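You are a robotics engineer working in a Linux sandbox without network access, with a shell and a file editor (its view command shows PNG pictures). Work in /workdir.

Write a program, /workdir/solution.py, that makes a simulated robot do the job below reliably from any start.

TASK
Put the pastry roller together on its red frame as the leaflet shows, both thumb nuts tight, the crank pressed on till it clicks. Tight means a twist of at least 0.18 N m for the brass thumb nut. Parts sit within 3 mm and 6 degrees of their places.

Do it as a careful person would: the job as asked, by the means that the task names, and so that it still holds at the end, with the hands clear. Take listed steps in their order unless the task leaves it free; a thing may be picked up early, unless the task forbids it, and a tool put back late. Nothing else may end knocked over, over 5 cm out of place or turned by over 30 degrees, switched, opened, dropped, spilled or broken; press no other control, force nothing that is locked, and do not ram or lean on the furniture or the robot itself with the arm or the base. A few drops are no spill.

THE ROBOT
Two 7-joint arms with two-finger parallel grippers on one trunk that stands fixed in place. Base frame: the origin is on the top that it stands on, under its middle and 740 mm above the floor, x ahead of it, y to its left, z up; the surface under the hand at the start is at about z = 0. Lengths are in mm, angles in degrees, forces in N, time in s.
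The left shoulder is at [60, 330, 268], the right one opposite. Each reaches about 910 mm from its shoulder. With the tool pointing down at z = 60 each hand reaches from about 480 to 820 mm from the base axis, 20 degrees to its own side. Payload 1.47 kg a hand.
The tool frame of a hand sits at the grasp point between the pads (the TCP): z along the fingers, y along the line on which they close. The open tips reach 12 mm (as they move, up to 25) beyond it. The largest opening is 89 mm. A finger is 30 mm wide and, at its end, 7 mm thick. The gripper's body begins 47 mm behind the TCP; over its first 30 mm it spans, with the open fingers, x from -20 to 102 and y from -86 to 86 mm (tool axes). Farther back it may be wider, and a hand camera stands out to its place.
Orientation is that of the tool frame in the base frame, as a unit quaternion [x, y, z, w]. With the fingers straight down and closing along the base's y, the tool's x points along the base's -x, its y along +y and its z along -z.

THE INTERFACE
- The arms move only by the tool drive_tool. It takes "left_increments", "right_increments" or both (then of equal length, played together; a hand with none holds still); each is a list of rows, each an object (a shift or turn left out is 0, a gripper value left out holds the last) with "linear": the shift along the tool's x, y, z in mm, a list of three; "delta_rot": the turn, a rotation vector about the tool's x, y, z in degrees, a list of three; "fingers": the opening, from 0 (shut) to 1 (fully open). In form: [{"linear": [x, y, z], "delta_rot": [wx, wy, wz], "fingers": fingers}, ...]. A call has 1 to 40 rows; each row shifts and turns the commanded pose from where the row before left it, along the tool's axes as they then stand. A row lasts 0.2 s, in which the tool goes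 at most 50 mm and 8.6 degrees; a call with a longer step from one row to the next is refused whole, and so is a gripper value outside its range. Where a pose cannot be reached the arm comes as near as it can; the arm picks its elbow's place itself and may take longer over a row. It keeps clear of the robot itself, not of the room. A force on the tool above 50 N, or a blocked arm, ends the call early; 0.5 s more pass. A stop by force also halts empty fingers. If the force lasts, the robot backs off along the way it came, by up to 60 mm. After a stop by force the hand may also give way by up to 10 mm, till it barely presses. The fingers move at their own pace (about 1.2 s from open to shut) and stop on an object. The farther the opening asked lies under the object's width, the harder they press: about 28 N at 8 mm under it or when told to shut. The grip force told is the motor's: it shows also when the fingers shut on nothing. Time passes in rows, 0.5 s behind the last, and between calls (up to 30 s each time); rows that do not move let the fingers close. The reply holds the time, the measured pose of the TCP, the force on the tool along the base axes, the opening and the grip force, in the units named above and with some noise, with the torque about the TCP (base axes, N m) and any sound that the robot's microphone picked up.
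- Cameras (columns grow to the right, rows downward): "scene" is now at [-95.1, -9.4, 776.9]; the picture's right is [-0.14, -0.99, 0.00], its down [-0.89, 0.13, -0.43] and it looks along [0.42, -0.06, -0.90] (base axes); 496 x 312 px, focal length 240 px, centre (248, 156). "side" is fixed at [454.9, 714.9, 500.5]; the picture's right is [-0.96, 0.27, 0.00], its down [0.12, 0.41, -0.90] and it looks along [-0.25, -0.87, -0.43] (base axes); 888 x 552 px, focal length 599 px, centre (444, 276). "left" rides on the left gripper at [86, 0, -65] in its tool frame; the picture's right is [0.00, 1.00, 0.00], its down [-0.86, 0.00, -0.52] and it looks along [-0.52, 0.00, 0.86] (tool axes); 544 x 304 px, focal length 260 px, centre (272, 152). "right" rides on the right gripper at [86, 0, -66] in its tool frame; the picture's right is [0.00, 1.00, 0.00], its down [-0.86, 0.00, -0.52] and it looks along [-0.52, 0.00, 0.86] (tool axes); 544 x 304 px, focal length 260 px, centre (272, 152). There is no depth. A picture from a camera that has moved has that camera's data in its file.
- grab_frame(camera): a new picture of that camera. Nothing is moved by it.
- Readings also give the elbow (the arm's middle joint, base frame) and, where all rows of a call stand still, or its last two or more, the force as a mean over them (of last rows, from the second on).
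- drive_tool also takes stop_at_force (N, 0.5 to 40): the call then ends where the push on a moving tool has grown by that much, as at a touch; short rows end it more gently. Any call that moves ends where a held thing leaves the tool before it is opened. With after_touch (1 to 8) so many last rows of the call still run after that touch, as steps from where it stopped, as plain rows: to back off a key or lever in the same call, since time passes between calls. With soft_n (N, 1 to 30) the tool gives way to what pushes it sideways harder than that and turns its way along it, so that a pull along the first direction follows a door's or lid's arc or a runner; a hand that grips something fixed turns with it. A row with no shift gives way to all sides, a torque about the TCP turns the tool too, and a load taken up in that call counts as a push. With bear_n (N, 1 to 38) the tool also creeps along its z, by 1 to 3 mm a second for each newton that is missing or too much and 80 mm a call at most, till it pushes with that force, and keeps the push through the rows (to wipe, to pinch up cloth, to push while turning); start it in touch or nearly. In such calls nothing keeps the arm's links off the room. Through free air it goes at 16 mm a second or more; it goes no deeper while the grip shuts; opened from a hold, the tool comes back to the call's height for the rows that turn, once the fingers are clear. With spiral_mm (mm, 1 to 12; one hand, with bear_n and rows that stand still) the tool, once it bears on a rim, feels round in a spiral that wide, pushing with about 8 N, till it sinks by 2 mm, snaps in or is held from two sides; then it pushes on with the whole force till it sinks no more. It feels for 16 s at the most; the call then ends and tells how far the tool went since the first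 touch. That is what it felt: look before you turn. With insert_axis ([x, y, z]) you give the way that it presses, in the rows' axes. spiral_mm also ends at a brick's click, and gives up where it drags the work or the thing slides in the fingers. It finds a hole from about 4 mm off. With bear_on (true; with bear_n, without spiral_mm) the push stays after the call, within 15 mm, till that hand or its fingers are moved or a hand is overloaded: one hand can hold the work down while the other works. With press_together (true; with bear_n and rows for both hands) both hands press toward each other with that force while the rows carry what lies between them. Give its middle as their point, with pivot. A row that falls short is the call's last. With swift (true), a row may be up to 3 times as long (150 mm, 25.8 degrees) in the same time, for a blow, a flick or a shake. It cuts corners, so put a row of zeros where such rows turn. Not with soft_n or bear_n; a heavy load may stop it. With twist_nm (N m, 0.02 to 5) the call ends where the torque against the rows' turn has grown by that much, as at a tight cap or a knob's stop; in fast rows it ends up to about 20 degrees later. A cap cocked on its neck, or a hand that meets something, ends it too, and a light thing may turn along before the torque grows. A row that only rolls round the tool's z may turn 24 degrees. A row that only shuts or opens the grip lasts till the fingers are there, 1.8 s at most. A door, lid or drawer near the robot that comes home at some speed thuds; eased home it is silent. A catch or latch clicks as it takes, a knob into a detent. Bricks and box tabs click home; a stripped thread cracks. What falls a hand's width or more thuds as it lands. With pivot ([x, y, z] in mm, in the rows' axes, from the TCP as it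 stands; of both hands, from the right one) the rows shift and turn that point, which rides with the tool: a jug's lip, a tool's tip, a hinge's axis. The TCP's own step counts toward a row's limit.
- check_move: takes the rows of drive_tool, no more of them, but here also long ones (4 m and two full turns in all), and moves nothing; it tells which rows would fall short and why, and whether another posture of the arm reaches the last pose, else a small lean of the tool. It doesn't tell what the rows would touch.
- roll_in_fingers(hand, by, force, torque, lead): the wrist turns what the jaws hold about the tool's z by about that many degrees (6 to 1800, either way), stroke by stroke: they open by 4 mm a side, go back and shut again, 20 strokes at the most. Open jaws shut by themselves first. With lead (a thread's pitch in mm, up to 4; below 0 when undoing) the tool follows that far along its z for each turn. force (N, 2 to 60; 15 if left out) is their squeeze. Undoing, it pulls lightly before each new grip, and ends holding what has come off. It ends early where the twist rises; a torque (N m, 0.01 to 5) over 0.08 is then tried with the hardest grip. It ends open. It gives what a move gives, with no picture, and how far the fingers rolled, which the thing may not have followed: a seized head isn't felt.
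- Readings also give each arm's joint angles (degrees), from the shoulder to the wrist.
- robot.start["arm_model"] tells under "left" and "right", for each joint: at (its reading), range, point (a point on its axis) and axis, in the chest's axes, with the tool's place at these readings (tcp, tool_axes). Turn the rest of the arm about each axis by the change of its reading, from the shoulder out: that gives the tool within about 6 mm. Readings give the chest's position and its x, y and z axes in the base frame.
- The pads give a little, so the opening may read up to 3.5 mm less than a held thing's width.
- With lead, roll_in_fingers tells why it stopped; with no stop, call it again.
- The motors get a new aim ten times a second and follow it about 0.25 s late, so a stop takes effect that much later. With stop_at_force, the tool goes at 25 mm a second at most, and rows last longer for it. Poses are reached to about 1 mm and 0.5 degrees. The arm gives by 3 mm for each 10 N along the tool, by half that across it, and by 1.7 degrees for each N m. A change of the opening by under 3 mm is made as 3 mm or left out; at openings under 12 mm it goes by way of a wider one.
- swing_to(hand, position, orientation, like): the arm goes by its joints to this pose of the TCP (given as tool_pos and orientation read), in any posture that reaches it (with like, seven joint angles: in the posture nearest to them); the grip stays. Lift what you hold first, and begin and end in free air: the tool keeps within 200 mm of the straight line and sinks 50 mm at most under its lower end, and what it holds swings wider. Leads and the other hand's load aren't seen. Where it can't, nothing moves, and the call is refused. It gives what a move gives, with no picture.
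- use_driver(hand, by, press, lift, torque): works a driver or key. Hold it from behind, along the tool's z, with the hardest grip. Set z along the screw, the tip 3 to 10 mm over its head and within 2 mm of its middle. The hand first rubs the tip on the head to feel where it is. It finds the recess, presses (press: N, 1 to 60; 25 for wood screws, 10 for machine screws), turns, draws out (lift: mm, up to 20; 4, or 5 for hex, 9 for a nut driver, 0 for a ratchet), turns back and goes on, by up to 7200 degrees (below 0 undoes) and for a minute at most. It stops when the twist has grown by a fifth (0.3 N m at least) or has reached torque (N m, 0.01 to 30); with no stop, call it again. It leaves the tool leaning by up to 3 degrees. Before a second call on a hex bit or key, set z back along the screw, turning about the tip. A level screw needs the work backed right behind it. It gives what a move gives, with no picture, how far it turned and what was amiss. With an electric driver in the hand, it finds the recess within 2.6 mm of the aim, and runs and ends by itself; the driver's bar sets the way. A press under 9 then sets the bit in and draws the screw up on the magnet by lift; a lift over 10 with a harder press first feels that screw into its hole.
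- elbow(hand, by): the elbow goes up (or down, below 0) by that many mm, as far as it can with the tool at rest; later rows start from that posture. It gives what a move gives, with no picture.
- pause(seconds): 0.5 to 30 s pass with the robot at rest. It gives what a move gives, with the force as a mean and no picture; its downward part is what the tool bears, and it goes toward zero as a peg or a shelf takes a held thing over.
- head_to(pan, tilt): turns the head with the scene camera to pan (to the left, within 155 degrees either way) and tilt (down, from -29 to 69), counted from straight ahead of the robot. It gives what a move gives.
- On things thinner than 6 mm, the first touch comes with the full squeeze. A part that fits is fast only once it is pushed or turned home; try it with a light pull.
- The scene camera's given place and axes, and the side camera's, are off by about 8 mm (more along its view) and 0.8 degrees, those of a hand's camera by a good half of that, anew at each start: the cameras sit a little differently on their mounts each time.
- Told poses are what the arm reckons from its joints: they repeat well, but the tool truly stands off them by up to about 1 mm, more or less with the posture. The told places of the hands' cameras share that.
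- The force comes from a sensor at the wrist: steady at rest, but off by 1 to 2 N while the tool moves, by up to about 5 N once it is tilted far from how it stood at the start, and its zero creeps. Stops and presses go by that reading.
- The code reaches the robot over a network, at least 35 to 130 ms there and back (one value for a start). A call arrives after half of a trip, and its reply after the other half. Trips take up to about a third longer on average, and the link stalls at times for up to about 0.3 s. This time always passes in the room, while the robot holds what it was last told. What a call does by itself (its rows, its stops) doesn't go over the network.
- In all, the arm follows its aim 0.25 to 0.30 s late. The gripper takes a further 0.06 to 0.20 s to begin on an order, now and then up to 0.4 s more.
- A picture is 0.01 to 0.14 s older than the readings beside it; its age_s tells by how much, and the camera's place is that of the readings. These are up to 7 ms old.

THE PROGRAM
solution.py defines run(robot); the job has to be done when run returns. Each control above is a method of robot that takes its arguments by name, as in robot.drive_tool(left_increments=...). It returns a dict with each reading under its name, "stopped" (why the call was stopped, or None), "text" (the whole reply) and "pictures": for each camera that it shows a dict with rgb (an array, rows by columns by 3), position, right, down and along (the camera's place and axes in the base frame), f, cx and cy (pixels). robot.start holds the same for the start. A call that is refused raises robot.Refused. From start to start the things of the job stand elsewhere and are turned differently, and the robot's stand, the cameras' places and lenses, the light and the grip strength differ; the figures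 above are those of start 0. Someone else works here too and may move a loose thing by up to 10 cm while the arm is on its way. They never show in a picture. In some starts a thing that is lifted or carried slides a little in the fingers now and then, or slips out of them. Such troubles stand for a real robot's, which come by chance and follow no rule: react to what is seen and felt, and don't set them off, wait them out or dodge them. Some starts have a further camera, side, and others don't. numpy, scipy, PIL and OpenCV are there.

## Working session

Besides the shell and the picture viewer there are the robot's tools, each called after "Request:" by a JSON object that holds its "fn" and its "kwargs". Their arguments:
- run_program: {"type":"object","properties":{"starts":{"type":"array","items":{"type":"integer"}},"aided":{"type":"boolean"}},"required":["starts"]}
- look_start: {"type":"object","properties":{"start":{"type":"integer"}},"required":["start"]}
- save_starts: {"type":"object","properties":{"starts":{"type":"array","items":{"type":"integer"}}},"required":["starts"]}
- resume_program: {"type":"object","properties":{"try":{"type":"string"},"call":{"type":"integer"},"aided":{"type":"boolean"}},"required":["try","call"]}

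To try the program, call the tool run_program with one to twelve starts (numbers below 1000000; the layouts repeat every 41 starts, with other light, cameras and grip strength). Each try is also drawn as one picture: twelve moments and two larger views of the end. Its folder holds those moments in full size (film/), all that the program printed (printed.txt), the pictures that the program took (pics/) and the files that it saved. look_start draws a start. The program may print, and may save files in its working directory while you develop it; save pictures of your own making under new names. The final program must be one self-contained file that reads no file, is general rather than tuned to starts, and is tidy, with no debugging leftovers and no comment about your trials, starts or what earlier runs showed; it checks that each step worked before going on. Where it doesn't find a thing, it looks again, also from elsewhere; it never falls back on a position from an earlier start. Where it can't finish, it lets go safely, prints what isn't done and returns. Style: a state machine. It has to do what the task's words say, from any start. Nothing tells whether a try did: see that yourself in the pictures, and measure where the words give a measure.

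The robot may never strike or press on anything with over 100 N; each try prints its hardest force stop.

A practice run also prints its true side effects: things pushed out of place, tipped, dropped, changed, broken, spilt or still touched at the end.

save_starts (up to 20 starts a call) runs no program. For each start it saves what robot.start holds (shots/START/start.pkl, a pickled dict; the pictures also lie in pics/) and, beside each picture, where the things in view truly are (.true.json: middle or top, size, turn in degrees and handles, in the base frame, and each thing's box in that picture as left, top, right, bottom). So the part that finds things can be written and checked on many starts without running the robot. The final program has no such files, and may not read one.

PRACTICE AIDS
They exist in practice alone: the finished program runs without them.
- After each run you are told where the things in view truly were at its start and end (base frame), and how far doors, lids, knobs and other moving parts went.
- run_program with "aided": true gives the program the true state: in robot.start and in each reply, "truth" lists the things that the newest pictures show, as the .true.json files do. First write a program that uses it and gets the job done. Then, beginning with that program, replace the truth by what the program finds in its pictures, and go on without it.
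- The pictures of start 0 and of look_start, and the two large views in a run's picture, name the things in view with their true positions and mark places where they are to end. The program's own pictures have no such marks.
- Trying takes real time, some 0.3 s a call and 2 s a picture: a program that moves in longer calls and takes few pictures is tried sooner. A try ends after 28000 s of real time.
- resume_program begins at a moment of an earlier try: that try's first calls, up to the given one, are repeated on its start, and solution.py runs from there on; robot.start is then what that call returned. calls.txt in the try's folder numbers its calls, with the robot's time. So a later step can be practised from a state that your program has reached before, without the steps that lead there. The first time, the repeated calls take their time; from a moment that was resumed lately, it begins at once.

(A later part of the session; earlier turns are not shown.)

Request:
{"fn": "run_program", "kwargs": {"starts": [40,136,137,138,139,140,141,142,143,144,145,146]}}

```text
start 40: the program ran to its end; ended at 1194 s after 555 calls; force stops 0; side effects: none; picture: runs/043_start40/film.png
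truly, at the start (base frame, mm): bearing block middle [149.0, -220.0, 15.0], turned -45.0 degrees; bearing block middle [314.0, -66.0, 15.0], turned 36.0 degrees; roller spacer middle [263.0, 51.0, 5.0], turned -50.0 degrees; bearing block middle [228.0, -118.0, 15.0], turned 72.0 degrees; bearing block middle [225.0, -271.0, 15.0], turned -172.0 degrees; roller spacer middle [325.0, 0.0, 5.0], turned -90.0 degrees; wooden drive roller middle [388.0, -396.0, 18.0], turned -90.0 degrees; white top roller middle [425.0, -477.0, 18.0], turned -92.0 degrees; roller bridge middle [412.0, -22.0, 12.0], turned 100.0 degrees; feed chute middle [135.0, -485.0, 9.0], turned 122.0 degrees; brass thumb nut middle [454.0, -266.0, 9.0], turned 111.0 degrees; brass thumb nut middle [441.0, 104.0, 9.0], turned 154.0 degrees; roller crank middle [304.0, -559.0, 10.0], turned -27.0 degrees; pastry roller leaflet middle [619.0, -260.0, 133.0], turned -90.0 degrees; yellow stamp shell middle [360.0, 170.0, 17.0], turned -90.0 degrees; green stamp shell middle [440.0, 170.0, 17.0], turned -100.0 degrees
truly, at the end (base frame, mm): bearing block middle [341.0, -190.0, 109.0], turned -90.0 degrees; bearing block middle [340.0, -190.0, 70.0], turned 90.0 degrees; roller spacer middle [341.0, -190.0, 89.0], turned -90.0 degrees; bearing block middle [340.0, -330.0, 70.0], turned 90.0 degrees; bearing block middle [341.0, -330.0, 109.0], turned -90.0 degrees; roller spacer middle [340.0, -330.0, 89.0], turned -90.0 degrees; wooden drive roller middle [340.0, -267.0, 79.0], turned -180.0 degrees; white top roller middle [341.0, -260.0, 118.0], turned 0.0 degrees; roller bridge middle [340.0, -260.0, 136.0], turned -90.0 degrees; feed chute middle [285.0, -260.0, 102.0], turned -90.0 degrees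; brass thumb nut middle [320.0, -190.0, 157.0], turned 172.0 degrees; brass thumb nut middle [360.0, -330.0, 157.0], turned 169.0 degrees; roller crank middle [338.0, -376.0, 54.0], turned -180.0 degrees; stamp spring middle [390.0, 412.0, 11.0], turned -90.0 degrees; pink tiffin tier middle [325.0, -760.0, 15.0], turned 0.0 degrees; stamp spring middle [390.0, 340.0, 11.0], turned -90.0 degrees
upper right bearing block: the fingers met something on the way down

start 136: the program ran to its end; ended at 1049 s after 492 calls; force stops 0; side effects: none; picture: runs/043_start136/film.png
truly, at the start (base frame, mm): bearing block middle [182.0, 79.0, 15.0], turned 129.0 degrees; bearing block middle [76.0, 101.0, 15.0], turned 22.0 degrees; roller spacer middle [158.0, -90.0, 5.0], turned -113.0 degrees; bearing block middle [386.0, -121.0, 15.0], turned 62.0 degrees; bearing block middle [325.0, 147.0, 15.0], turned -169.0 degrees; roller spacer middle [183.0, -181.0, 5.0], turned -84.0 degrees; wooden drive roller middle [339.0, -220.0, 18.0], turned -90.0 degrees; white top roller middle [336.0, -296.0, 18.0], turned -94.0 degrees; roller bridge middle [339.0, 238.0, 12.0], turned -169.0 degrees; feed chute middle [180.0, -274.0, 9.0], turned -125.0 degrees; brass thumb nut middle [148.0, -22.0, 9.0], turned -128.0 degrees; brass thumb nut middle [311.0, 84.0, 9.0], turned 80.0 degrees; roller crank middle [303.0, -379.0, 10.0], turned -24.0 degrees; pastry roller leaflet middle [570.0, -63.0, 133.0], turned -91.0 degrees; pink tiffin tier middle [275.0, -560.0, 15.0], turned 0.0 degrees; blue tiffin lid middle [275.0, -688.0, 14.0], turned 0.0 degrees
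truly, at the end (base frame, mm): bearing block middle [289.0, 10.0, 109.0], turned -90.0 degrees; bearing block middle [289.0, -130.0, 109.0], turned -90.0 degrees; roller spacer middle [290.0, 10.0, 89.0], turned -90.0 degrees; bearing block middle [291.0, 10.0, 70.0], turned 90.0 degrees; bearing block middle [291.0, -130.0, 70.0], turned 90.0 degrees; roller spacer middle [290.0, -130.0, 89.0], turned 91.0 degrees; wooden drive roller middle [291.0, -68.0, 80.0], turned 180.0 degrees; white top roller middle [289.0, -60.0, 118.0], turned 0.0 degrees; roller bridge middle [290.0, -60.0, 136.0], turned 90.0 degrees; feed chute middle [234.0, -60.0, 102.0], turned -90.0 degrees; brass thumb nut middle [310.0, -130.0, 157.0], turned 178.0 degrees; brass thumb nut middle [270.0, 10.0, 157.0], turned -15.0 degrees; roller crank middle [293.0, -176.0, 54.0], turned 0.0 degrees; stamp spring middle [340.0, 612.0, 11.0], turned -90.0 degrees; stamp spring middle [340.0, 540.0, 11.0], turned -90.0 degrees; blue tiffin lid middle [275.0, -688.0, 14.0], turned 0.0 degrees

start 137: the program ran to its end; ended at 1170 s after 564 calls; force stops 0; side effects: none; picture: runs/043_start137/film.png
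truly, at the start (base frame, mm): bearing block middle [395.0, -27.0, 15.0], turned 55.0 degrees; bearing block middle [150.0, 211.0, 15.0], turned 87.0 degrees; roller spacer middle [450.0, 229.0, 5.0], turned 7.0 degrees; bearing block middle [429.0, 301.0, 15.0], turned 32.0 degrees; bearing block middle [74.0, 151.0, 15.0], turned 52.0 degrees; roller spacer middle [414.0, 361.0, 5.0], turned 71.0 degrees; wooden drive roller middle [304.0, -163.0, 18.0], turned -93.0 degrees; white top roller middle [359.0, -255.0, 18.0], turned -97.0 degrees; roller bridge middle [336.0, 197.0, 12.0], turned -73.0 degrees; feed chute middle [109.0, -54.0, 9.0], turned -96.0 degrees; brass thumb nut middle [153.0, 79.0, 9.0], turned 77.0 degrees; brass thumb nut middle [379.0, 44.0, 9.0], turned -161.0 degrees; roller crank middle [201.0, -316.0, 10.0], turned -8.0 degrees; pastry roller leaflet middle [560.0, -35.0, 133.0], turned -89.0 degrees
truly, at the end (base frame, mm): bearing block middle [290.0, 60.0, 70.0], turned 90.0 degrees; bearing block middle [290.0, 61.0, 109.0], turned -90.0 degrees; roller spacer middle [290.0, 60.0, 89.0], turned 90.0 degrees; bearing block middle [291.0, -80.0, 70.0], turned 90.0 degrees; bearing block middle [289.0, -80.0, 109.0], turned -90.0 degrees; roller spacer middle [291.0, -80.0, 89.0], turned 90.0 degrees; wooden drive roller middle [290.0, -17.0, 79.0], turned -180.0 degrees; white top roller middle [290.0, -10.0, 118.0], turned 0.0 degrees; roller bridge middle [290.0, -10.0, 136.0], turned -90.0 degrees; feed chute middle [234.0, -10.0, 102.0], turned 90.0 degrees; brass thumb nut middle [270.0, 60.0, 157.0], turned 89.0 degrees; brass thumb nut middle [310.0, -80.0, 157.0], turned 146.0 degrees; roller crank middle [288.0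, -126.0, 54.0], turned -180.0 degrees; stamp spring middle [340.0, 590.0, 11.0], turned -90.0 degrees; stamp spring middle [340.0, 662.0, 11.0], turned -90.0 degrees; orange stamp button middle [400.0, 590.0, 10.0], turned -90.0 degrees
chute: the right arm: stopped in row 5 (right hand): the held thing left the tool; the commanded pose is now the measured one
chute: it slipped out of the fingers

start 138: the program ran to its end; ended at 1064 s after 515 calls; force stops 0; side effects: none; picture: runs/043_start138/film.png
truly, at the start (base frame, mm): bearing block middle [307.0, 120.0, 15.0], turned 121.0 degrees; bearing block middle [150.0, -63.0, 15.0], turned 55.0 degrees; roller spacer middle [208.0, 71.0, 5.0], turned 104.0 degrees; bearing block middle [113.0, 98.0, 15.0], turned -22.0 degrees; bearing block middle [484.0, 288.0, 15.0], turned -163.0 degrees; roller spacer middle [342.0, 182.0, 5.0], turned 36.0 degrees; wooden drive roller middle [373.0, -200.0, 18.0], turned -89.0 degrees; white top roller middle [372.0, -293.0, 18.0], turned -104.0 degrees; roller bridge middle [454.0, 162.0, 12.0], turned -96.0 degrees; feed chute middle [108.0, -184.0, 9.0], turned 19.0 degrees; brass thumb nut middle [473.0, -32.0, 9.0], turned -67.0 degrees; brass thumb nut middle [139.0, 260.0, 9.0], turned 91.0 degrees; roller crank middle [344.0, -391.0, 10.0], turned 5.0 degrees; pastry roller leaflet middle [616.0, -92.0, 133.0], turned -92.0 degrees; pink tiffin tier middle [325.0, -560.0, 15.0], turned 0.0 degrees; green tiffin tier middle [145.0, -560.0, 15.0], turned 0.0 degrees
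truly, at the end (base frame, mm): bearing block middle [341.0, 10.0, 70.0], turned 90.0 degrees; bearing block middle [341.0, 10.0, 109.0], turned 90.0 degrees; roller spacer middle [340.0, -130.0, 89.0], turned 90.0 degrees; bearing block middle [341.0, -130.0, 109.0], turned -90.0 degrees; bearing block middle [341.0, -130.0, 70.0], turned -90.0 degrees; roller spacer middle [340.0, 10.0, 89.0], turned -90.0 degrees; wooden drive roller middle [341.0, -68.0, 79.0], turned -180.0 degrees; white top roller middle [341.0, -60.0, 118.0], turned 0.0 degrees; roller bridge middle [340.0, -60.0, 136.0], turned 90.0 degrees; feed chute middle [285.0, -60.0, 102.0], turned -90.0 degrees; brass thumb nut middle [320.0, 10.0, 157.0], turned -71.0 degrees; brass thumb nut middle [360.0, -130.0, 157.0], turned 23.0 degrees; roller crank middle [339.0, -177.0, 54.0], turned 180.0 degrees; blue tiffin lid middle [325.0, -688.0, 14.0], turned 0.0 degrees; orange stamp button middle [450.0, 540.0, 10.0], turned -90.0 degrees; pink tiffin tier middle [325.0, -560.0, 15.0], turned 0.0 degrees

start 139: the program ran to its end; ended at 1509 s after 797 calls; force stops 0; side effects: none; picture: runs/043_start139/film.png
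truly, at the start (base frame, mm): bearing block middle [325.0, 241.0, 15.0], turned 5.0 degrees; bearing block middle [274.0, 177.0, 15.0], turned -108.0 degrees; roller spacer middle [463.0, 20.0, 5.0], turned -108.0 degrees; bearing block middle [133.0, 228.0, 15.0], turned 100.0 degrees; bearing block middle [208.0, -47.0, 15.0], turned -23.0 degrees; roller spacer middle [141.0, 182.0, 5.0], turned 108.0 degrees; wooden drive roller middle [360.0, -215.0, 18.0], turned -74.0 degrees; white top roller middle [348.0, -310.0, 18.0], turned -87.0 degrees; roller bridge middle [409.0, 108.0, 12.0], turned -178.0 degrees; feed chute middle [189.0, -337.0, 9.0], turned 75.0 degrees; brass thumb nut middle [431.0, 308.0, 9.0], turned -69.0 degrees; brass thumb nut middle [395.0, 227.0, 9.0], turned -76.0 degrees; roller crank middle [397.0, -392.0, 10.0], turned -5.0 degrees; pastry roller leaflet middle [618.0, -43.0, 133.0], turned -90.0 degrees; yellow stamp shell middle [360.0, 370.0, 17.0], turned -90.0 degrees; green stamp shell middle [440.0, 370.0, 17.0], turned -100.0 degrees
truly, at the end (base frame, mm): bearing block middle [325.0, 241.0, 15.0], turned 5.0 degrees; bearing block middle [340.0, -131.0, 70.0], turned 90.0 degrees; roller spacer middle [340.0, 10.0, 90.0], turned 90.0 degrees; bearing block middle [133.0, 228.0, 15.0], turned 100.0 degrees; bearing block middle [340.0, 10.0, 70.0], turned -90.0 degrees; roller spacer middle [49.0, 37.0, 7.0], turned 75.0 degrees; wooden drive roller middle [340.0, -69.0, 80.0], turned 180.0 degrees; white top roller middle [348.0, -310.0, 18.0], turned -87.0 degrees; roller bridge middle [409.0, 108.0, 12.0], turned -178.0 degrees; feed chute middle [189.0, -337.0, 9.0], turned 75.0 degrees; brass thumb nut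 middle [431.0, 308.0, 9.0], turned -69.0 degrees; brass thumb nut middle [395.0, 227.0, 9.0], turned -76.0 degrees; roller crank middle [397.0, -392.0, 10.0], turned -5.0 degrees; blue tiffin lid middle [325.0, -688.0, 14.0], turned 0.0 degrees; stamp spring middle [390.0, 612.0, 11.0], turned -90.0 degrees; stamp spring middle [390.0, 540.0, 11.0], turned -90.0 degrees
right spacer: the left arm: stopped in row 9 (left hand): the held thing left the tool; the commanded pose is now the measured one
right spacer: it slipped out of the fingers
right spacer: no hand can get at it
right spacer: no hand can get at it
right spacer: no hand can get at it
right spacer: no hand can get at it
right spacer: it is not to be found
right spacer: no hand can get at it
right spacer: no hand can get at it
right spacer: no hand can get at it
right spacer: no hand can get at it
right spacer: no hand can get at it
right spacer: it is not to be found
Not done: right spacer
Not done: upper left bearing block
Not done: upper right bearing block
Not done: white roller
Not done: bridge
Not done: left thumb nut
Not done: right thumb nut
Not done: chute
Not done: crank

start 140: the program ran to its end; ended at 1088 s after 531 calls; force stops 0; side effects: none; picture: runs/043_start140/film.png
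truly, at the start (base frame, mm): bearing block middle [156.0, -95.0, 15.0], turned 77.0 degrees; bearing block middle [210.0, 22.0, 15.0], turned 141.0 degrees; roller spacer middle [444.0, -81.0, 5.0], turned -41.0 degrees; bearing block middle [229.0, 265.0, 15.0], turned 72.0 degrees; bearing block middle [546.0, 226.0, 15.0], turned 21.0 degrees; roller spacer middle [436.0, -1.0, 5.0], turned 13.0 degrees; wooden drive roller middle [389.0, -220.0, 18.0], turned -90.0 degrees; white top roller middle [393.0, -290.0, 18.0], turned -87.0 degrees; roller bridge middle [377.0, 158.0, 12.0], turned 165.0 degrees; feed chute middle [197.0, -210.0, 9.0], turned -175.0 degrees; brass thumb nut middle [447.0, 266.0, 9.0], turned -108.0 degrees; brass thumb nut middle [213.0, 156.0, 9.0], turned 145.0 degrees; roller crank middle [246.0, -372.0, 10.0], turned 37.0 degrees; pink tiffin tier middle [325.0, -560.0, 15.0], turned 0.0 degrees; blue tiffin lid middle [325.0, -688.0, 14.0], turned 0.0 degrees; green tiffin tier middle [145.0, -560.0, 15.0], turned 0.0 degrees
truly, at the end (base frame, mm): bearing block middle [341.0, 10.0, 109.0], turned 90.0 degrees; bearing block middle [340.0, 10.0, 70.0], turned 90.0 degrees; roller spacer middle [340.0, 10.0, 89.0], turned -90.0 degrees; bearing block middle [341.0, -130.0, 109.0], turned 90.0 degrees; bearing block middle [341.0, -130.0, 70.0], turned -90.0 degrees; roller spacer middle [341.0, -130.0, 89.0], turned 90.0 degrees; wooden drive roller middle [341.0, -68.0, 79.0], turned -180.0 degrees; white top roller middle [341.0, -60.0, 118.0], turned 0.0 degrees; roller bridge middle [340.0, -60.0, 136.0], turned 90.0 degrees; feed chute middle [284.0, -60.0, 102.0], turned 90.0 degrees; brass thumb nut middle [320.0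, 10.0, 157.0], turned -177.0 degrees; brass thumb nut middle [360.0, -130.0, 157.0], turned 142.0 degrees; roller crank middle [339.0, -176.0, 54.0], turned -180.0 degrees; blue tiffin lid middle [325.0, -688.0, 14.0], turned 0.0 degrees; orange stamp plunger middle [360.0, 710.0, 34.0], turned -70.0 degrees; green stamp button middle [450.0, 612.0, 10.0], turned -90.0 degrees

start 141: the program ran to its end; ended at 590 s after 408 calls; force stops 0; side effects: none; picture: runs/043_start141/film.png
truly, at the start (base frame, mm): bearing block middle [82.0, -95.0, 15.0], turned 120.0 degrees; bearing block middle [438.0, -91.0, 15.0], turned 37.0 degrees; roller spacer middle [202.0, -145.0, 5.0], turned 38.0 degrees; bearing block middle [167.0, 186.0, 15.0], turned 155.0 degrees; bearing block middle [265.0, 245.0, 15.0], turned 113.0 degrees; roller spacer middle [359.0, 292.0, 5.0], turned 3.0 degrees; wooden drive roller middle [356.0, -212.0, 18.0], turned -86.0 degrees; white top roller middle [361.0, -293.0, 18.0], turned -91.0 degrees; roller bridge middle [541.0, 220.0, 12.0], turned 156.0 degrees; feed chute middle [34.0, -233.0, 9.0], turned 175.0 degrees; brass thumb nut middle [183.0, 353.0, 9.0], turned -14.0 degrees; brass thumb nut middle [168.0, -26.0, 9.0], turned 22.0 degrees; roller crank middle [351.0, -382.0, 10.0], turned -6.0 degrees; pink tiffin tier middle [325.0, -560.0, 15.0], turned 0.0 degrees; green tiffin tier middle [145.0, -560.0, 15.0], turned 0.0 degrees; pastry roller leaflet middle [607.0, -89.0, 133.0], turned -91.0 degrees
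truly, at the end (base frame, mm): bearing block middle [82.0, -95.0, 15.0], turned 120.0 degrees; bearing block middle [341.0, 10.0, 70.0], turned 90.0 degrees; roller spacer middle [340.0, -130.0, 100.0], turned 90.0 degrees; bearing block middle [167.0, 186.0, 15.0], turned 155.0 degrees; bearing block middle [340.0, -131.0, 70.0], turned 90.0 degrees; roller spacer middle [341.0, 10.0, 90.0], turned -90.0 degrees; wooden drive roller middle [340.0, -72.0, 80.0], turned 180.0 degrees; white top roller middle [361.0, -293.0, 18.0], turned -91.0 degrees; roller bridge middle [541.0, 220.0, 12.0], turned 156.0 degrees; feed chute middle [34.0, -233.0, 9.0], turned 175.0 degrees; brass thumb nut middle [183.0, 353.0, 9.0], turned -14.0 degrees; brass thumb nut middle [168.0, -26.0, 9.0], turned 22.0 degrees; roller crank middle [351.0, -382.0, 10.0], turned -6.0 degrees; blue tiffin lid middle [325.0, -688.0, 14.0], turned 0.0 degrees; green stamp plunger middle [280.0, 710.0, 34.0], turned -78.0 degrees; orange stamp plunger middle [360.0, 710.0, 34.0], turned -70.0 degrees
right spacer: it has stuck on its way
right spacer: it has stuck on its way
right spacer: it has stuck on its way
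right spacer: it has stuck on its way
right spacer: it has stuck on its way
right spacer: it has stuck on its way
right spacer: it has stuck on its way
right spacer: it has stuck on its way
right spacer: it has stuck on its way
right spacer: it has stuck on its way
right spacer: it has stuck on its way
right spacer: it has stuck on its way
Not done: right spacer
Not done: upper left bearing block
Not done: upper right bearing block
Not done: white roller
Not done: bridge
Not done: left thumb nut
Not done: right thumb nut
Not done: chute
Not done: crank

start 142: the program ran to its end; ended at 1133 s after 549 calls; force stops 0; side effects: none; picture: runs/043_start142/film.png
truly, at the start (base frame, mm): bearing block middle [253.0, 94.0, 15.0], turned -162.0 degrees; bearing block middle [381.0, -6.0, 15.0], turned 107.0 degrees; roller spacer middle [229.0, -13.0, 5.0], turned 83.0 degrees; bearing block middle [454.0, -141.0, 15.0], turned -41.0 degrees; bearing block middle [117.0, 188.0, 15.0], turned -94.0 degrees; roller spacer middle [354.0, -272.0, 5.0], turned 97.0 degrees; wooden drive roller middle [392.0, -322.0, 18.0], turned -91.0 degrees; white top roller middle [358.0, -393.0, 18.0], turned -77.0 degrees; roller bridge middle [414.0, 100.0, 12.0], turned -174.0 degrees; feed chute middle [196.0, -284.0, 9.0], turned -96.0 degrees; brass thumb nut middle [474.0, -204.0, 9.0], turned -77.0 degrees; brass thumb nut middle [403.0, 189.0, 9.0], turned 116.0 degrees; roller crank middle [313.0, -500.0, 10.0], turned -8.0 degrees; pastry roller leaflet middle [619.0, -178.0, 133.0], turned -89.0 degrees; pink tiffin tier middle [325.0, -660.0, 15.0], turned 0.0 degrees; yellow stamp shell middle [360.0, 270.0, 17.0], turned -90.0 degrees
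truly, at the end (base frame, mm): bearing block middle [340.0, -231.0, 70.0], turned 90.0 degrees; bearing block middle [340.0, -90.0, 70.0], turned 90.0 degrees; roller spacer middle [340.0, -90.0, 89.0], turned -90.0 degrees; bearing block middle [341.0, -90.0, 109.0], turned 90.0 degrees; bearing block middle [340.0, -230.0, 109.0], turned 90.0 degrees; roller spacer middle [340.0, -230.0, 89.0], turned 90.0 degrees; wooden drive roller middle [340.0, -168.0, 79.0], turned -180.0 degrees; white top roller middle [341.0, -160.0, 118.0], turned 0.0 degrees; roller bridge middle [340.0, -160.0, 136.0], turned -90.0 degrees; feed chute middle [284.0, -160.0, 102.0], turned 91.0 degrees; brass thumb nut middle [320.0, -90.0, 157.0], turned 74.0 degrees; brass thumb nut middle [360.0, -230.0, 157.0], turned 77.0 degrees; roller crank middle [338.0, -276.0, 54.0], turned 180.0 degrees; pink tiffin tier middle [325.0, -660.0, 15.0], turned 0.0 degrees; stamp spring middle [390.0, 512.0, 11.0], turned -90.0 degrees; blue tiffin lid middle [325.0, -788.0, 14.0], turned 0.0 degrees

start 143: the program ran to its end; ended at 1552 s after 804 calls; force stops 0; side effects: none; picture: runs/043_start143/film.png
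truly, at the start (base frame, mm): bearing block middle [179.0, -124.0, 15.0], turned 2.0 degrees; bearing block middle [117.0, -96.0, 15.0], turned 86.0 degrees; roller spacer middle [413.0, 18.0, 5.0], turned 66.0 degrees; bearing block middle [293.0, 201.0, 15.0], turned -70.0 degrees; bearing block middle [383.0, -73.0, 15.0], turned 56.0 degrees; roller spacer middle [103.0, 156.0, 5.0], turned -85.0 degrees; wooden drive roller middle [318.0, -203.0, 18.0], turned -88.0 degrees; white top roller middle [279.0, -282.0, 18.0], turned -90.0 degrees; roller bridge middle [407.0, 233.0, 12.0], turned -94.0 degrees; feed chute middle [232.0, -376.0, 9.0], turned 82.0 degrees; brass thumb nut middle [310.0, 134.0, 9.0], turned 142.0 degrees; brass thumb nut middle [323.0, 272.0, 9.0], turned 110.0 degrees; roller crank middle [365.0, -368.0, 10.0], turned 18.0 degrees; pastry roller leaflet middle [569.0, -43.0, 133.0], turned -90.0 degrees; pink tiffin tier middle [275.0, -560.0, 15.0], turned 0.0 degrees; blue tiffin lid middle [275.0, -688.0, 14.0], turned 0.0 degrees
truly, at the end (base frame, mm): bearing block middle [291.0, -130.0, 109.0], turned 90.0 degrees; bearing block middle [291.0, 10.0, 109.0], turned -90.0 degrees; roller spacer middle [291.0, 10.0, 89.0], turned 90.0 degrees; bearing block middle [291.0, -130.0, 70.0], turned -90.0 degrees; bearing block middle [290.0, 10.0, 70.0], turned -90.0 degrees; roller spacer middle [291.0, -130.0, 89.0], turned 90.0 degrees; wooden drive roller middle [290.0, -68.0, 79.0], turned -180.0 degrees; white top roller middle [291.0, -60.0, 118.0], turned 0.0 degrees; roller bridge middle [290.0, -60.0, 136.0], turned 90.0 degrees; feed chute middle [234.0, -60.0, 102.0], turned 90.0 degrees; brass thumb nut middle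 [310.0, -130.0, 157.0], turned -40.0 degrees; brass thumb nut middle [270.0, 10.0, 157.0], turned 178.0 degrees; roller crank middle [288.0, -176.0, 54.0], turned -180.0 degrees; stamp spring middle [340.0, 540.0, 11.0], turned -90.0 degrees; blue tiffin lid middle [275.0, -688.0, 14.0], turned 0.0 degrees; orange stamp button middle [400.0, 540.0, 10.0], turned -90.0 degrees
lower left bearing block: the right arm: stopped in row 10 (right hand): the held thing left the tool; the commanded pose is now the measured one
lower left bearing block: it slipped out of the fingers
bridge: the left arm: stopped in row 4 (left hand): the held thing left the tool; the commanded pose is now the measured one
bridge: it slipped out of the fingers
left thumb nut: the right arm: stopped in row 9 (right hand): the held thing left the tool; the commanded pose is now the measured one
left thumb nut: it slipped out of the fingers
left thumb nut: the left arm: stopped in row 4 (left hand): the held thing left the tool; the commanded pose is now the measured one
left thumb nut: it slipped out of the fingers

start 144: the program ran to its end; ended at 1188 s after 557 calls; force stops 0; side effects: none; picture: runs/043_start144/film.png
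truly, at the start (base frame, mm): bearing block middle [192.0, -15.0, 15.0], turned 3.0 degrees; bearing block middle [438.0, -61.0, 15.0], turned 99.0 degrees; roller spacer middle [321.0, 289.0, 5.0], turned 65.0 degrees; bearing block middle [170.0, -110.0, 15.0], turned -35.0 degrees; bearing block middle [218.0, 152.0, 15.0], turned -160.0 degrees; roller spacer middle [179.0, 292.0, 5.0], turned 30.0 degrees; wooden drive roller middle [364.0, -203.0, 18.0], turned -84.0 degrees; white top roller middle [383.0, -289.0, 18.0], turned -103.0 degrees; roller bridge middle [461.0, 144.0, 12.0], turned 87.0 degrees; feed chute middle [31.0, -192.0, 9.0], turned 144.0 degrees; brass thumb nut middle [259.0, 78.0, 9.0], turned 86.0 degrees; brass thumb nut middle [84.0, 99.0, 9.0], turned 42.0 degrees; roller crank middle [379.0, -383.0, 10.0], turned -18.0 degrees; pastry roller leaflet middle [618.0, -69.0, 133.0], turned -90.0 degrees; pink tiffin tier middle [325.0, -560.0, 15.0], turned 0.0 degrees; blue tiffin lid middle [325.0, -688.0, 14.0], turned 0.0 degrees
truly, at the end (base frame, mm): bearing block middle [340.0, -131.0, 70.0], turned -90.0 degrees; bearing block middle [339.0, 10.0, 70.0], turned 90.0 degrees; roller spacer middle [340.0, 10.0, 89.0], turned 90.0 degrees; bearing block middle [341.0, -130.0, 109.0], turned -90.0 degrees; bearing block middle [340.0, 10.0, 109.0], turned 90.0 degrees; roller spacer middle [340.0, -131.0, 89.0], turned -90.0 degrees; wooden drive roller middle [340.0, -67.0, 79.0], turned -180.0 degrees; white top roller middle [341.0, -60.0, 118.0], turned 0.0 degrees; roller bridge middle [339.0, -60.0, 136.0], turned -90.0 degrees; feed chute middle [284.0, -60.0, 102.0], turned 90.0 degrees; brass thumb nut middle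 [320.0, 10.0, 157.0], turned 80.0 degrees; brass thumb nut middle [360.0, -130.0, 157.0], turned 12.0 degrees; roller crank middle [338.0, -176.0, 54.0], turned -180.0 degrees; blue tiffin lid middle [325.0, -688.0, 14.0], turned 0.0 degrees; green stamp plunger middle [280.0, 710.0, 34.0], turned -78.0 degrees; orange stamp plunger middle [360.0, 710.0, 34.0], turned -70.0 degrees

start 145: the program ran to its end; ended at 1036 s after 521 calls; force stops 0; side effects: none; picture: runs/043_start145/film.png
truly, at the start (base frame, mm): bearing block middle [544.0, -18.0, 15.0], turned -148.0 degrees; bearing block middle [128.0, -204.0, 15.0], turned 144.0 degrees; roller spacer middle [193.0, 43.0, 5.0], turned 81.0 degrees; bearing block middle [203.0, -244.0, 15.0], turned -153.0 degrees; bearing block middle [279.0, 15.0, 15.0], turned -48.0 degrees; roller spacer middle [347.0, -100.0, 5.0], turned -180.0 degrees; wooden drive roller middle [347.0, -402.0, 18.0], turned -95.0 degrees; white top roller middle [381.0, -489.0, 18.0], turned -77.0 degrees; roller bridge middle [405.0, 26.0, 12.0], turned 65.0 degrees; feed chute middle [134.0, -555.0, 9.0], turned 141.0 degrees; brass thumb nut middle [390.0, -103.0, 9.0], turned -103.0 degrees; brass thumb nut middle [114.0, -73.0, 9.0], turned -28.0 degrees; roller crank middle [346.0, -583.0, 10.0], turned 0.0 degrees; yellow stamp shell middle [360.0, 170.0, 17.0], turned -90.0 degrees; green stamp shell middle [440.0, 170.0, 17.0], turned -100.0 degrees; pastry roller leaflet middle [600.0, -296.0, 133.0], turned -88.0 degrees
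truly, at the end (base frame, mm): bearing block middle [341.0, -330.0, 70.0], turned 90.0 degrees; bearing block middle [340.0, -190.0, 109.0], turned 90.0 degrees; roller spacer middle [340.0, -190.0, 89.0], turned 90.0 degrees; bearing block middle [340.0, -330.0, 109.0], turned 90.0 degrees; bearing block middle [340.0, -190.0, 70.0], turned -89.0 degrees; roller spacer middle [340.0, -330.0, 89.0], turned 90.0 degrees; wooden drive roller middle [341.0, -268.0, 79.0], turned -180.0 degrees; white top roller middle [341.0, -260.0, 118.0], turned 0.0 degrees; roller bridge middle [340.0, -260.0, 136.0], turned 90.0 degrees; feed chute middle [284.0, -260.0, 102.0], turned -90.0 degrees; brass thumb nut middle [320.0, -190.0, 157.0], turned -135.0 degrees; brass thumb nut middle [360.0, -330.0, 157.0], turned 0.0 degrees; roller crank middle [338.0, -376.0, 54.0], turned 180.0 degrees; stamp spring middle [390.0, 412.0, 11.0], turned -90.0 degrees; pink tiffin tier middle [325.0, -760.0, 15.0], turned 0.0 degrees; stamp spring middle [390.0, 340.0, 11.0], turned -90.0 degrees
right thumb nut: the right arm: stopped in row 11 (right hand): the held thing left the tool; the commanded pose is now the measured one
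right thumb nut: it slipped out of the fingers

start 146: the program ran to its end; ended at 1085 s after 505 calls; force stops 0; side effects: none; picture: runs/043_start146/film.png
truly, at the start (base frame, mm): bearing block middle [163.0, 42.0, 15.0], turned -146.0 degrees; bearing block middle [495.0, 251.0, 15.0], turned 162.0 degrees; roller spacer middle [425.0, -121.0, 5.0], turned 161.0 degrees; bearing block middle [235.0, 112.0, 15.0], turned -62.0 degrees; bearing block middle [157.0, 125.0, 15.0], turned -94.0 degrees; roller spacer middle [175.0, 249.0, 5.0], turned -109.0 degrees; wooden drive roller middle [326.0, -200.0, 18.0], turned -83.0 degrees; white top roller middle [323.0, -275.0, 18.0], turned -88.0 degrees; roller bridge middle [399.0, 156.0, 12.0], turned -89.0 degrees; feed chute middle [123.0, -133.0, 9.0], turned 107.0 degrees; brass thumb nut middle [398.0, -15.0, 9.0], turned 152.0 degrees; brass thumb nut middle [267.0, 252.0, 9.0], turned -48.0 degrees; roller crank middle [379.0, -349.0, 10.0], turned -11.0 degrees; pastry roller leaflet middle [567.0, -49.0, 133.0], turned -93.0 degrees; pink tiffin tier middle [275.0, -560.0, 15.0], turned 0.0 degrees
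truly, at the end (base frame, mm): bearing block middle [291.0, 10.0, 109.0], turned 90.0 degrees; bearing block middle [289.0, -130.0, 70.0], turned 90.0 degrees; roller spacer middle [291.0, 10.0, 89.0], turned 90.0 degrees; bearing block middle [289.0, 10.0, 70.0], turned 90.0 degrees; bearing block middle [291.0, -130.0, 109.0], turned -90.0 degrees; roller spacer middle [290.0, -130.0, 89.0], turned 90.0 degrees; wooden drive roller middle [290.0, -68.0, 80.0], turned -180.0 degrees; white top roller middle [290.0, -59.0, 118.0], turned -180.0 degrees; roller bridge middle [289.0, -60.0, 136.0], turned -90.0 degrees; feed chute middle [235.0, -60.0, 102.0], turned 90.0 degrees; brass thumb nut middle [270.0, 10.0, 157.0], turned 100.0 degrees; brass thumb nut middle [310.0, -130.0, 157.0], turned -100.0 degrees; roller crank middle [288.0, -176.0, 54.0], turned 180.0 degrees; stamp spring middle [340.0, 612.0, 11.0], turned -90.0 degrees; stamp spring middle [340.0, 540.0, 11.0], turned -90.0 degrees; blue tiffin lid middle [275.0, -688.0, 14.0], turned 0.0 degrees
```

```bash
cd /workdir; ls runs/043_start141 | head; ls runs/043_start141/pics | wc -l; sed -n 120,235p runs/043_start141/calls.txt | cut -c1-250
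```

```text
calls.txt
film
film.png
pics
printed.txt
solution.py
216
120 189.1 s drive_tool
121 190.5 s drive_tool
122 194.2 s drive_tool
123 195.8 s drive_tool
124 197.0 s drive_tool
125 199.2 s drive_tool
126 200.5 s drive_tool
127 202.1 s drive_tool
128 203.3 s drive_tool
129 204.8 s drive_tool
130 205.8 s drive_tool
131 206.7 s drive_tool
132 208.3 s drive_tool
133 209.5 s drive_tool
134 209.6 s grab_frame
135 210.0 s check_move
136 212.6 s drive_tool
137 215.9 s drive_tool
138 216.0 s check_move
139 219.2 s drive_tool
140 221.8 s drive_tool
141 223.0 s elbow
142 223.1 s grab_frame
143 224.6 s drive_tool
144 224.6 s grab_frame
145 227.1 s drive_tool
146 228.8 s drive_tool
147 230.6 s drive_tool
148 231.6 s drive_tool
149 231.7 s grab_frame
150 232.8 s drive_tool
151 234.2 s drive_tool
152 234.3 s grab_frame
153 234.6 s check_move
154 236.8 s drive_tool
155 239.2 s drive_tool
156 239.3 s grab_frame
157 241.8 s drive_tool
158 241.9 s grab_frame
159 243.5 s drive_tool
160 245.0 s drive_tool
161 246.6 s drive_tool
162 247.8 s drive_tool
163 256.4 s drive_tool
164 258.0 s drive_tool
165 258.8 s drive_tool
166 260.5 s drive_tool
167 261.5 s drive_tool
168 261.7 s grab_frame
169 262.1 s check_move
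170 264.9 s drive_tool
171 266.1 s elbow
172 266.2 s grab_frame
173 267.7 s drive_tool
174 267.8 s grab_frame
175 270.3 s drive_tool
176 271.9 s drive_tool
177 273.4 s drive_tool
178 274.4 s drive_tool
179 274.5 s grab_frame
180 275.6 s drive_tool
181 277.0 s drive_tool
182 277.1 s grab_frame
183 277.4 s check_move
184 280.6 s drive_tool
185 280.7 s grab_frame
186 283.2 s drive_tool
187 283.2 s grab_frame
188 285.0 s drive_tool
189 286.5 s drive_tool
190 290.1 s drive_tool
191 292.8 s drive_tool
192 294.4 s drive_tool
193 295.6 s drive_tool
194 296.5 s drive_tool
195 298.1 s drive_tool
196 299.2 s drive_tool
197 299.3 s grab_frame
198 299.6 s check_move
199 302.6 s drive_tool
200 305.1 s drive_tool
201 307.7 s drive_tool
202 309.0 s elbow
203 309.1 s grab_frame
204 309.2 s check_move
205 311.3 s drive_tool
206 313.8 s drive_tool
207 313.8 s grab_frame
208 317.1 s drive_tool
209 317.4 s check_move
210 319.4 s drive_tool
211 321.9 s drive_tool
212 321.9 s grab_frame
213 322.1 s check_move
214 324.1 s drive_tool
215 326.6 s drive_tool
216 326.7 s grab_frame
217 328.7 s grab_frame
218 329.1 s check_move
219 331.2 s drive_tool
220 333.6 s drive_tool
221 333.7 s grab_frame
222 333.9 s check_move
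223 335.9 s drive_tool
224 338.4 s drive_tool
225 338.5 s grab_frame
226 341.7 s drive_tool
227 342.0 s check_move
228 344.1 s drive_tool
229 346.5 s drive_tool
230 346.6 s grab_frame
231 346.8 s check_move
232 348.8 s drive_tool
233 351.2 s drive_tool
234 351.3 s grab_frame
235 353.3 s grab_frame
```

View /workdir/runs/043_start139/film.png

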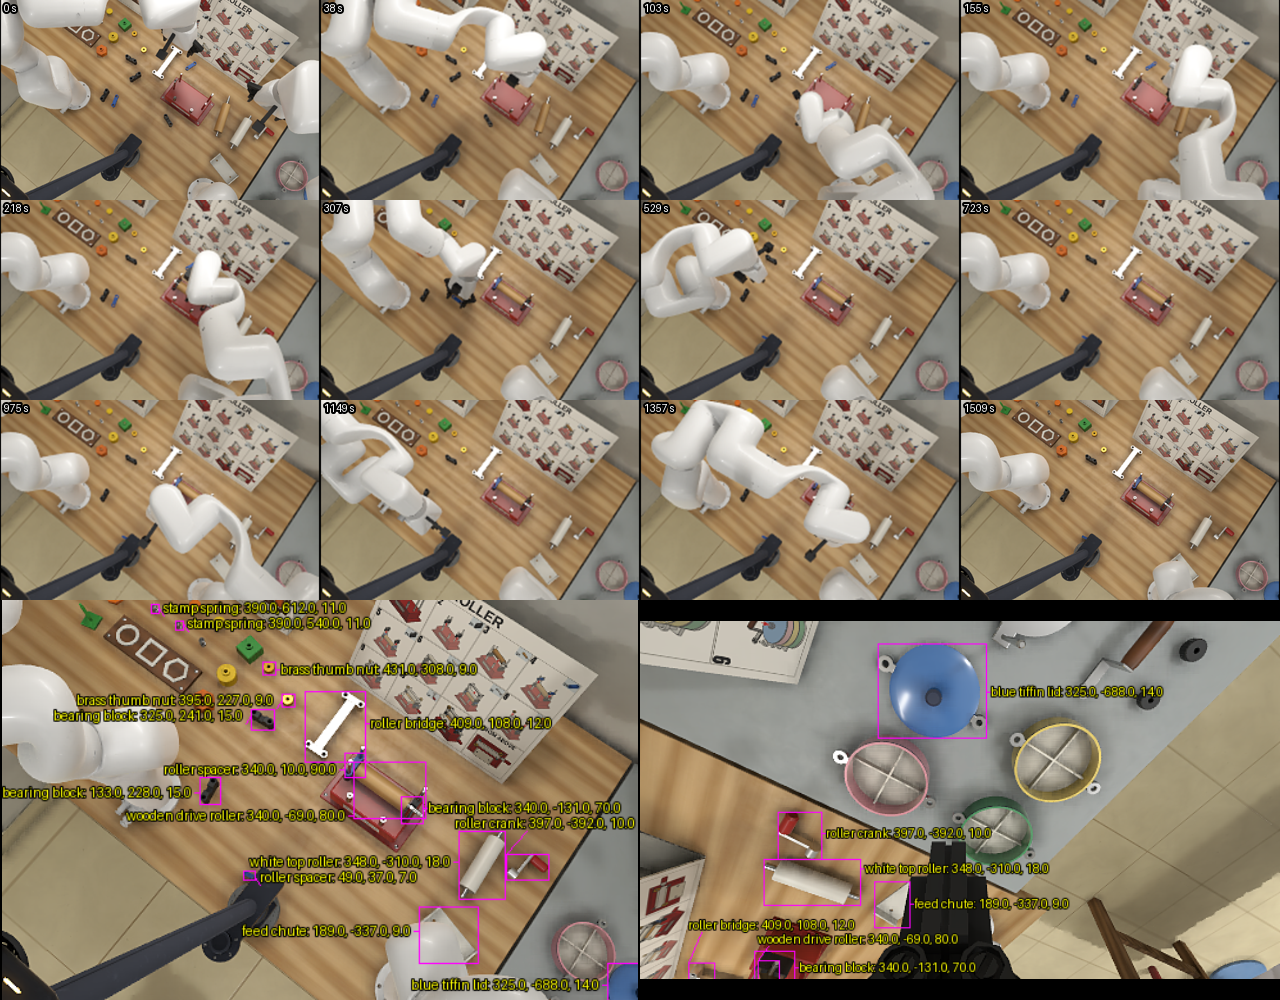

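```bash
cd /workdir; wc -l dev/src/*; cat dev/src/80_job.py
```

```text
wc: 'dev/src/*': No such file or directory
cat: dev/src/80_job.py: No such file or directory
```

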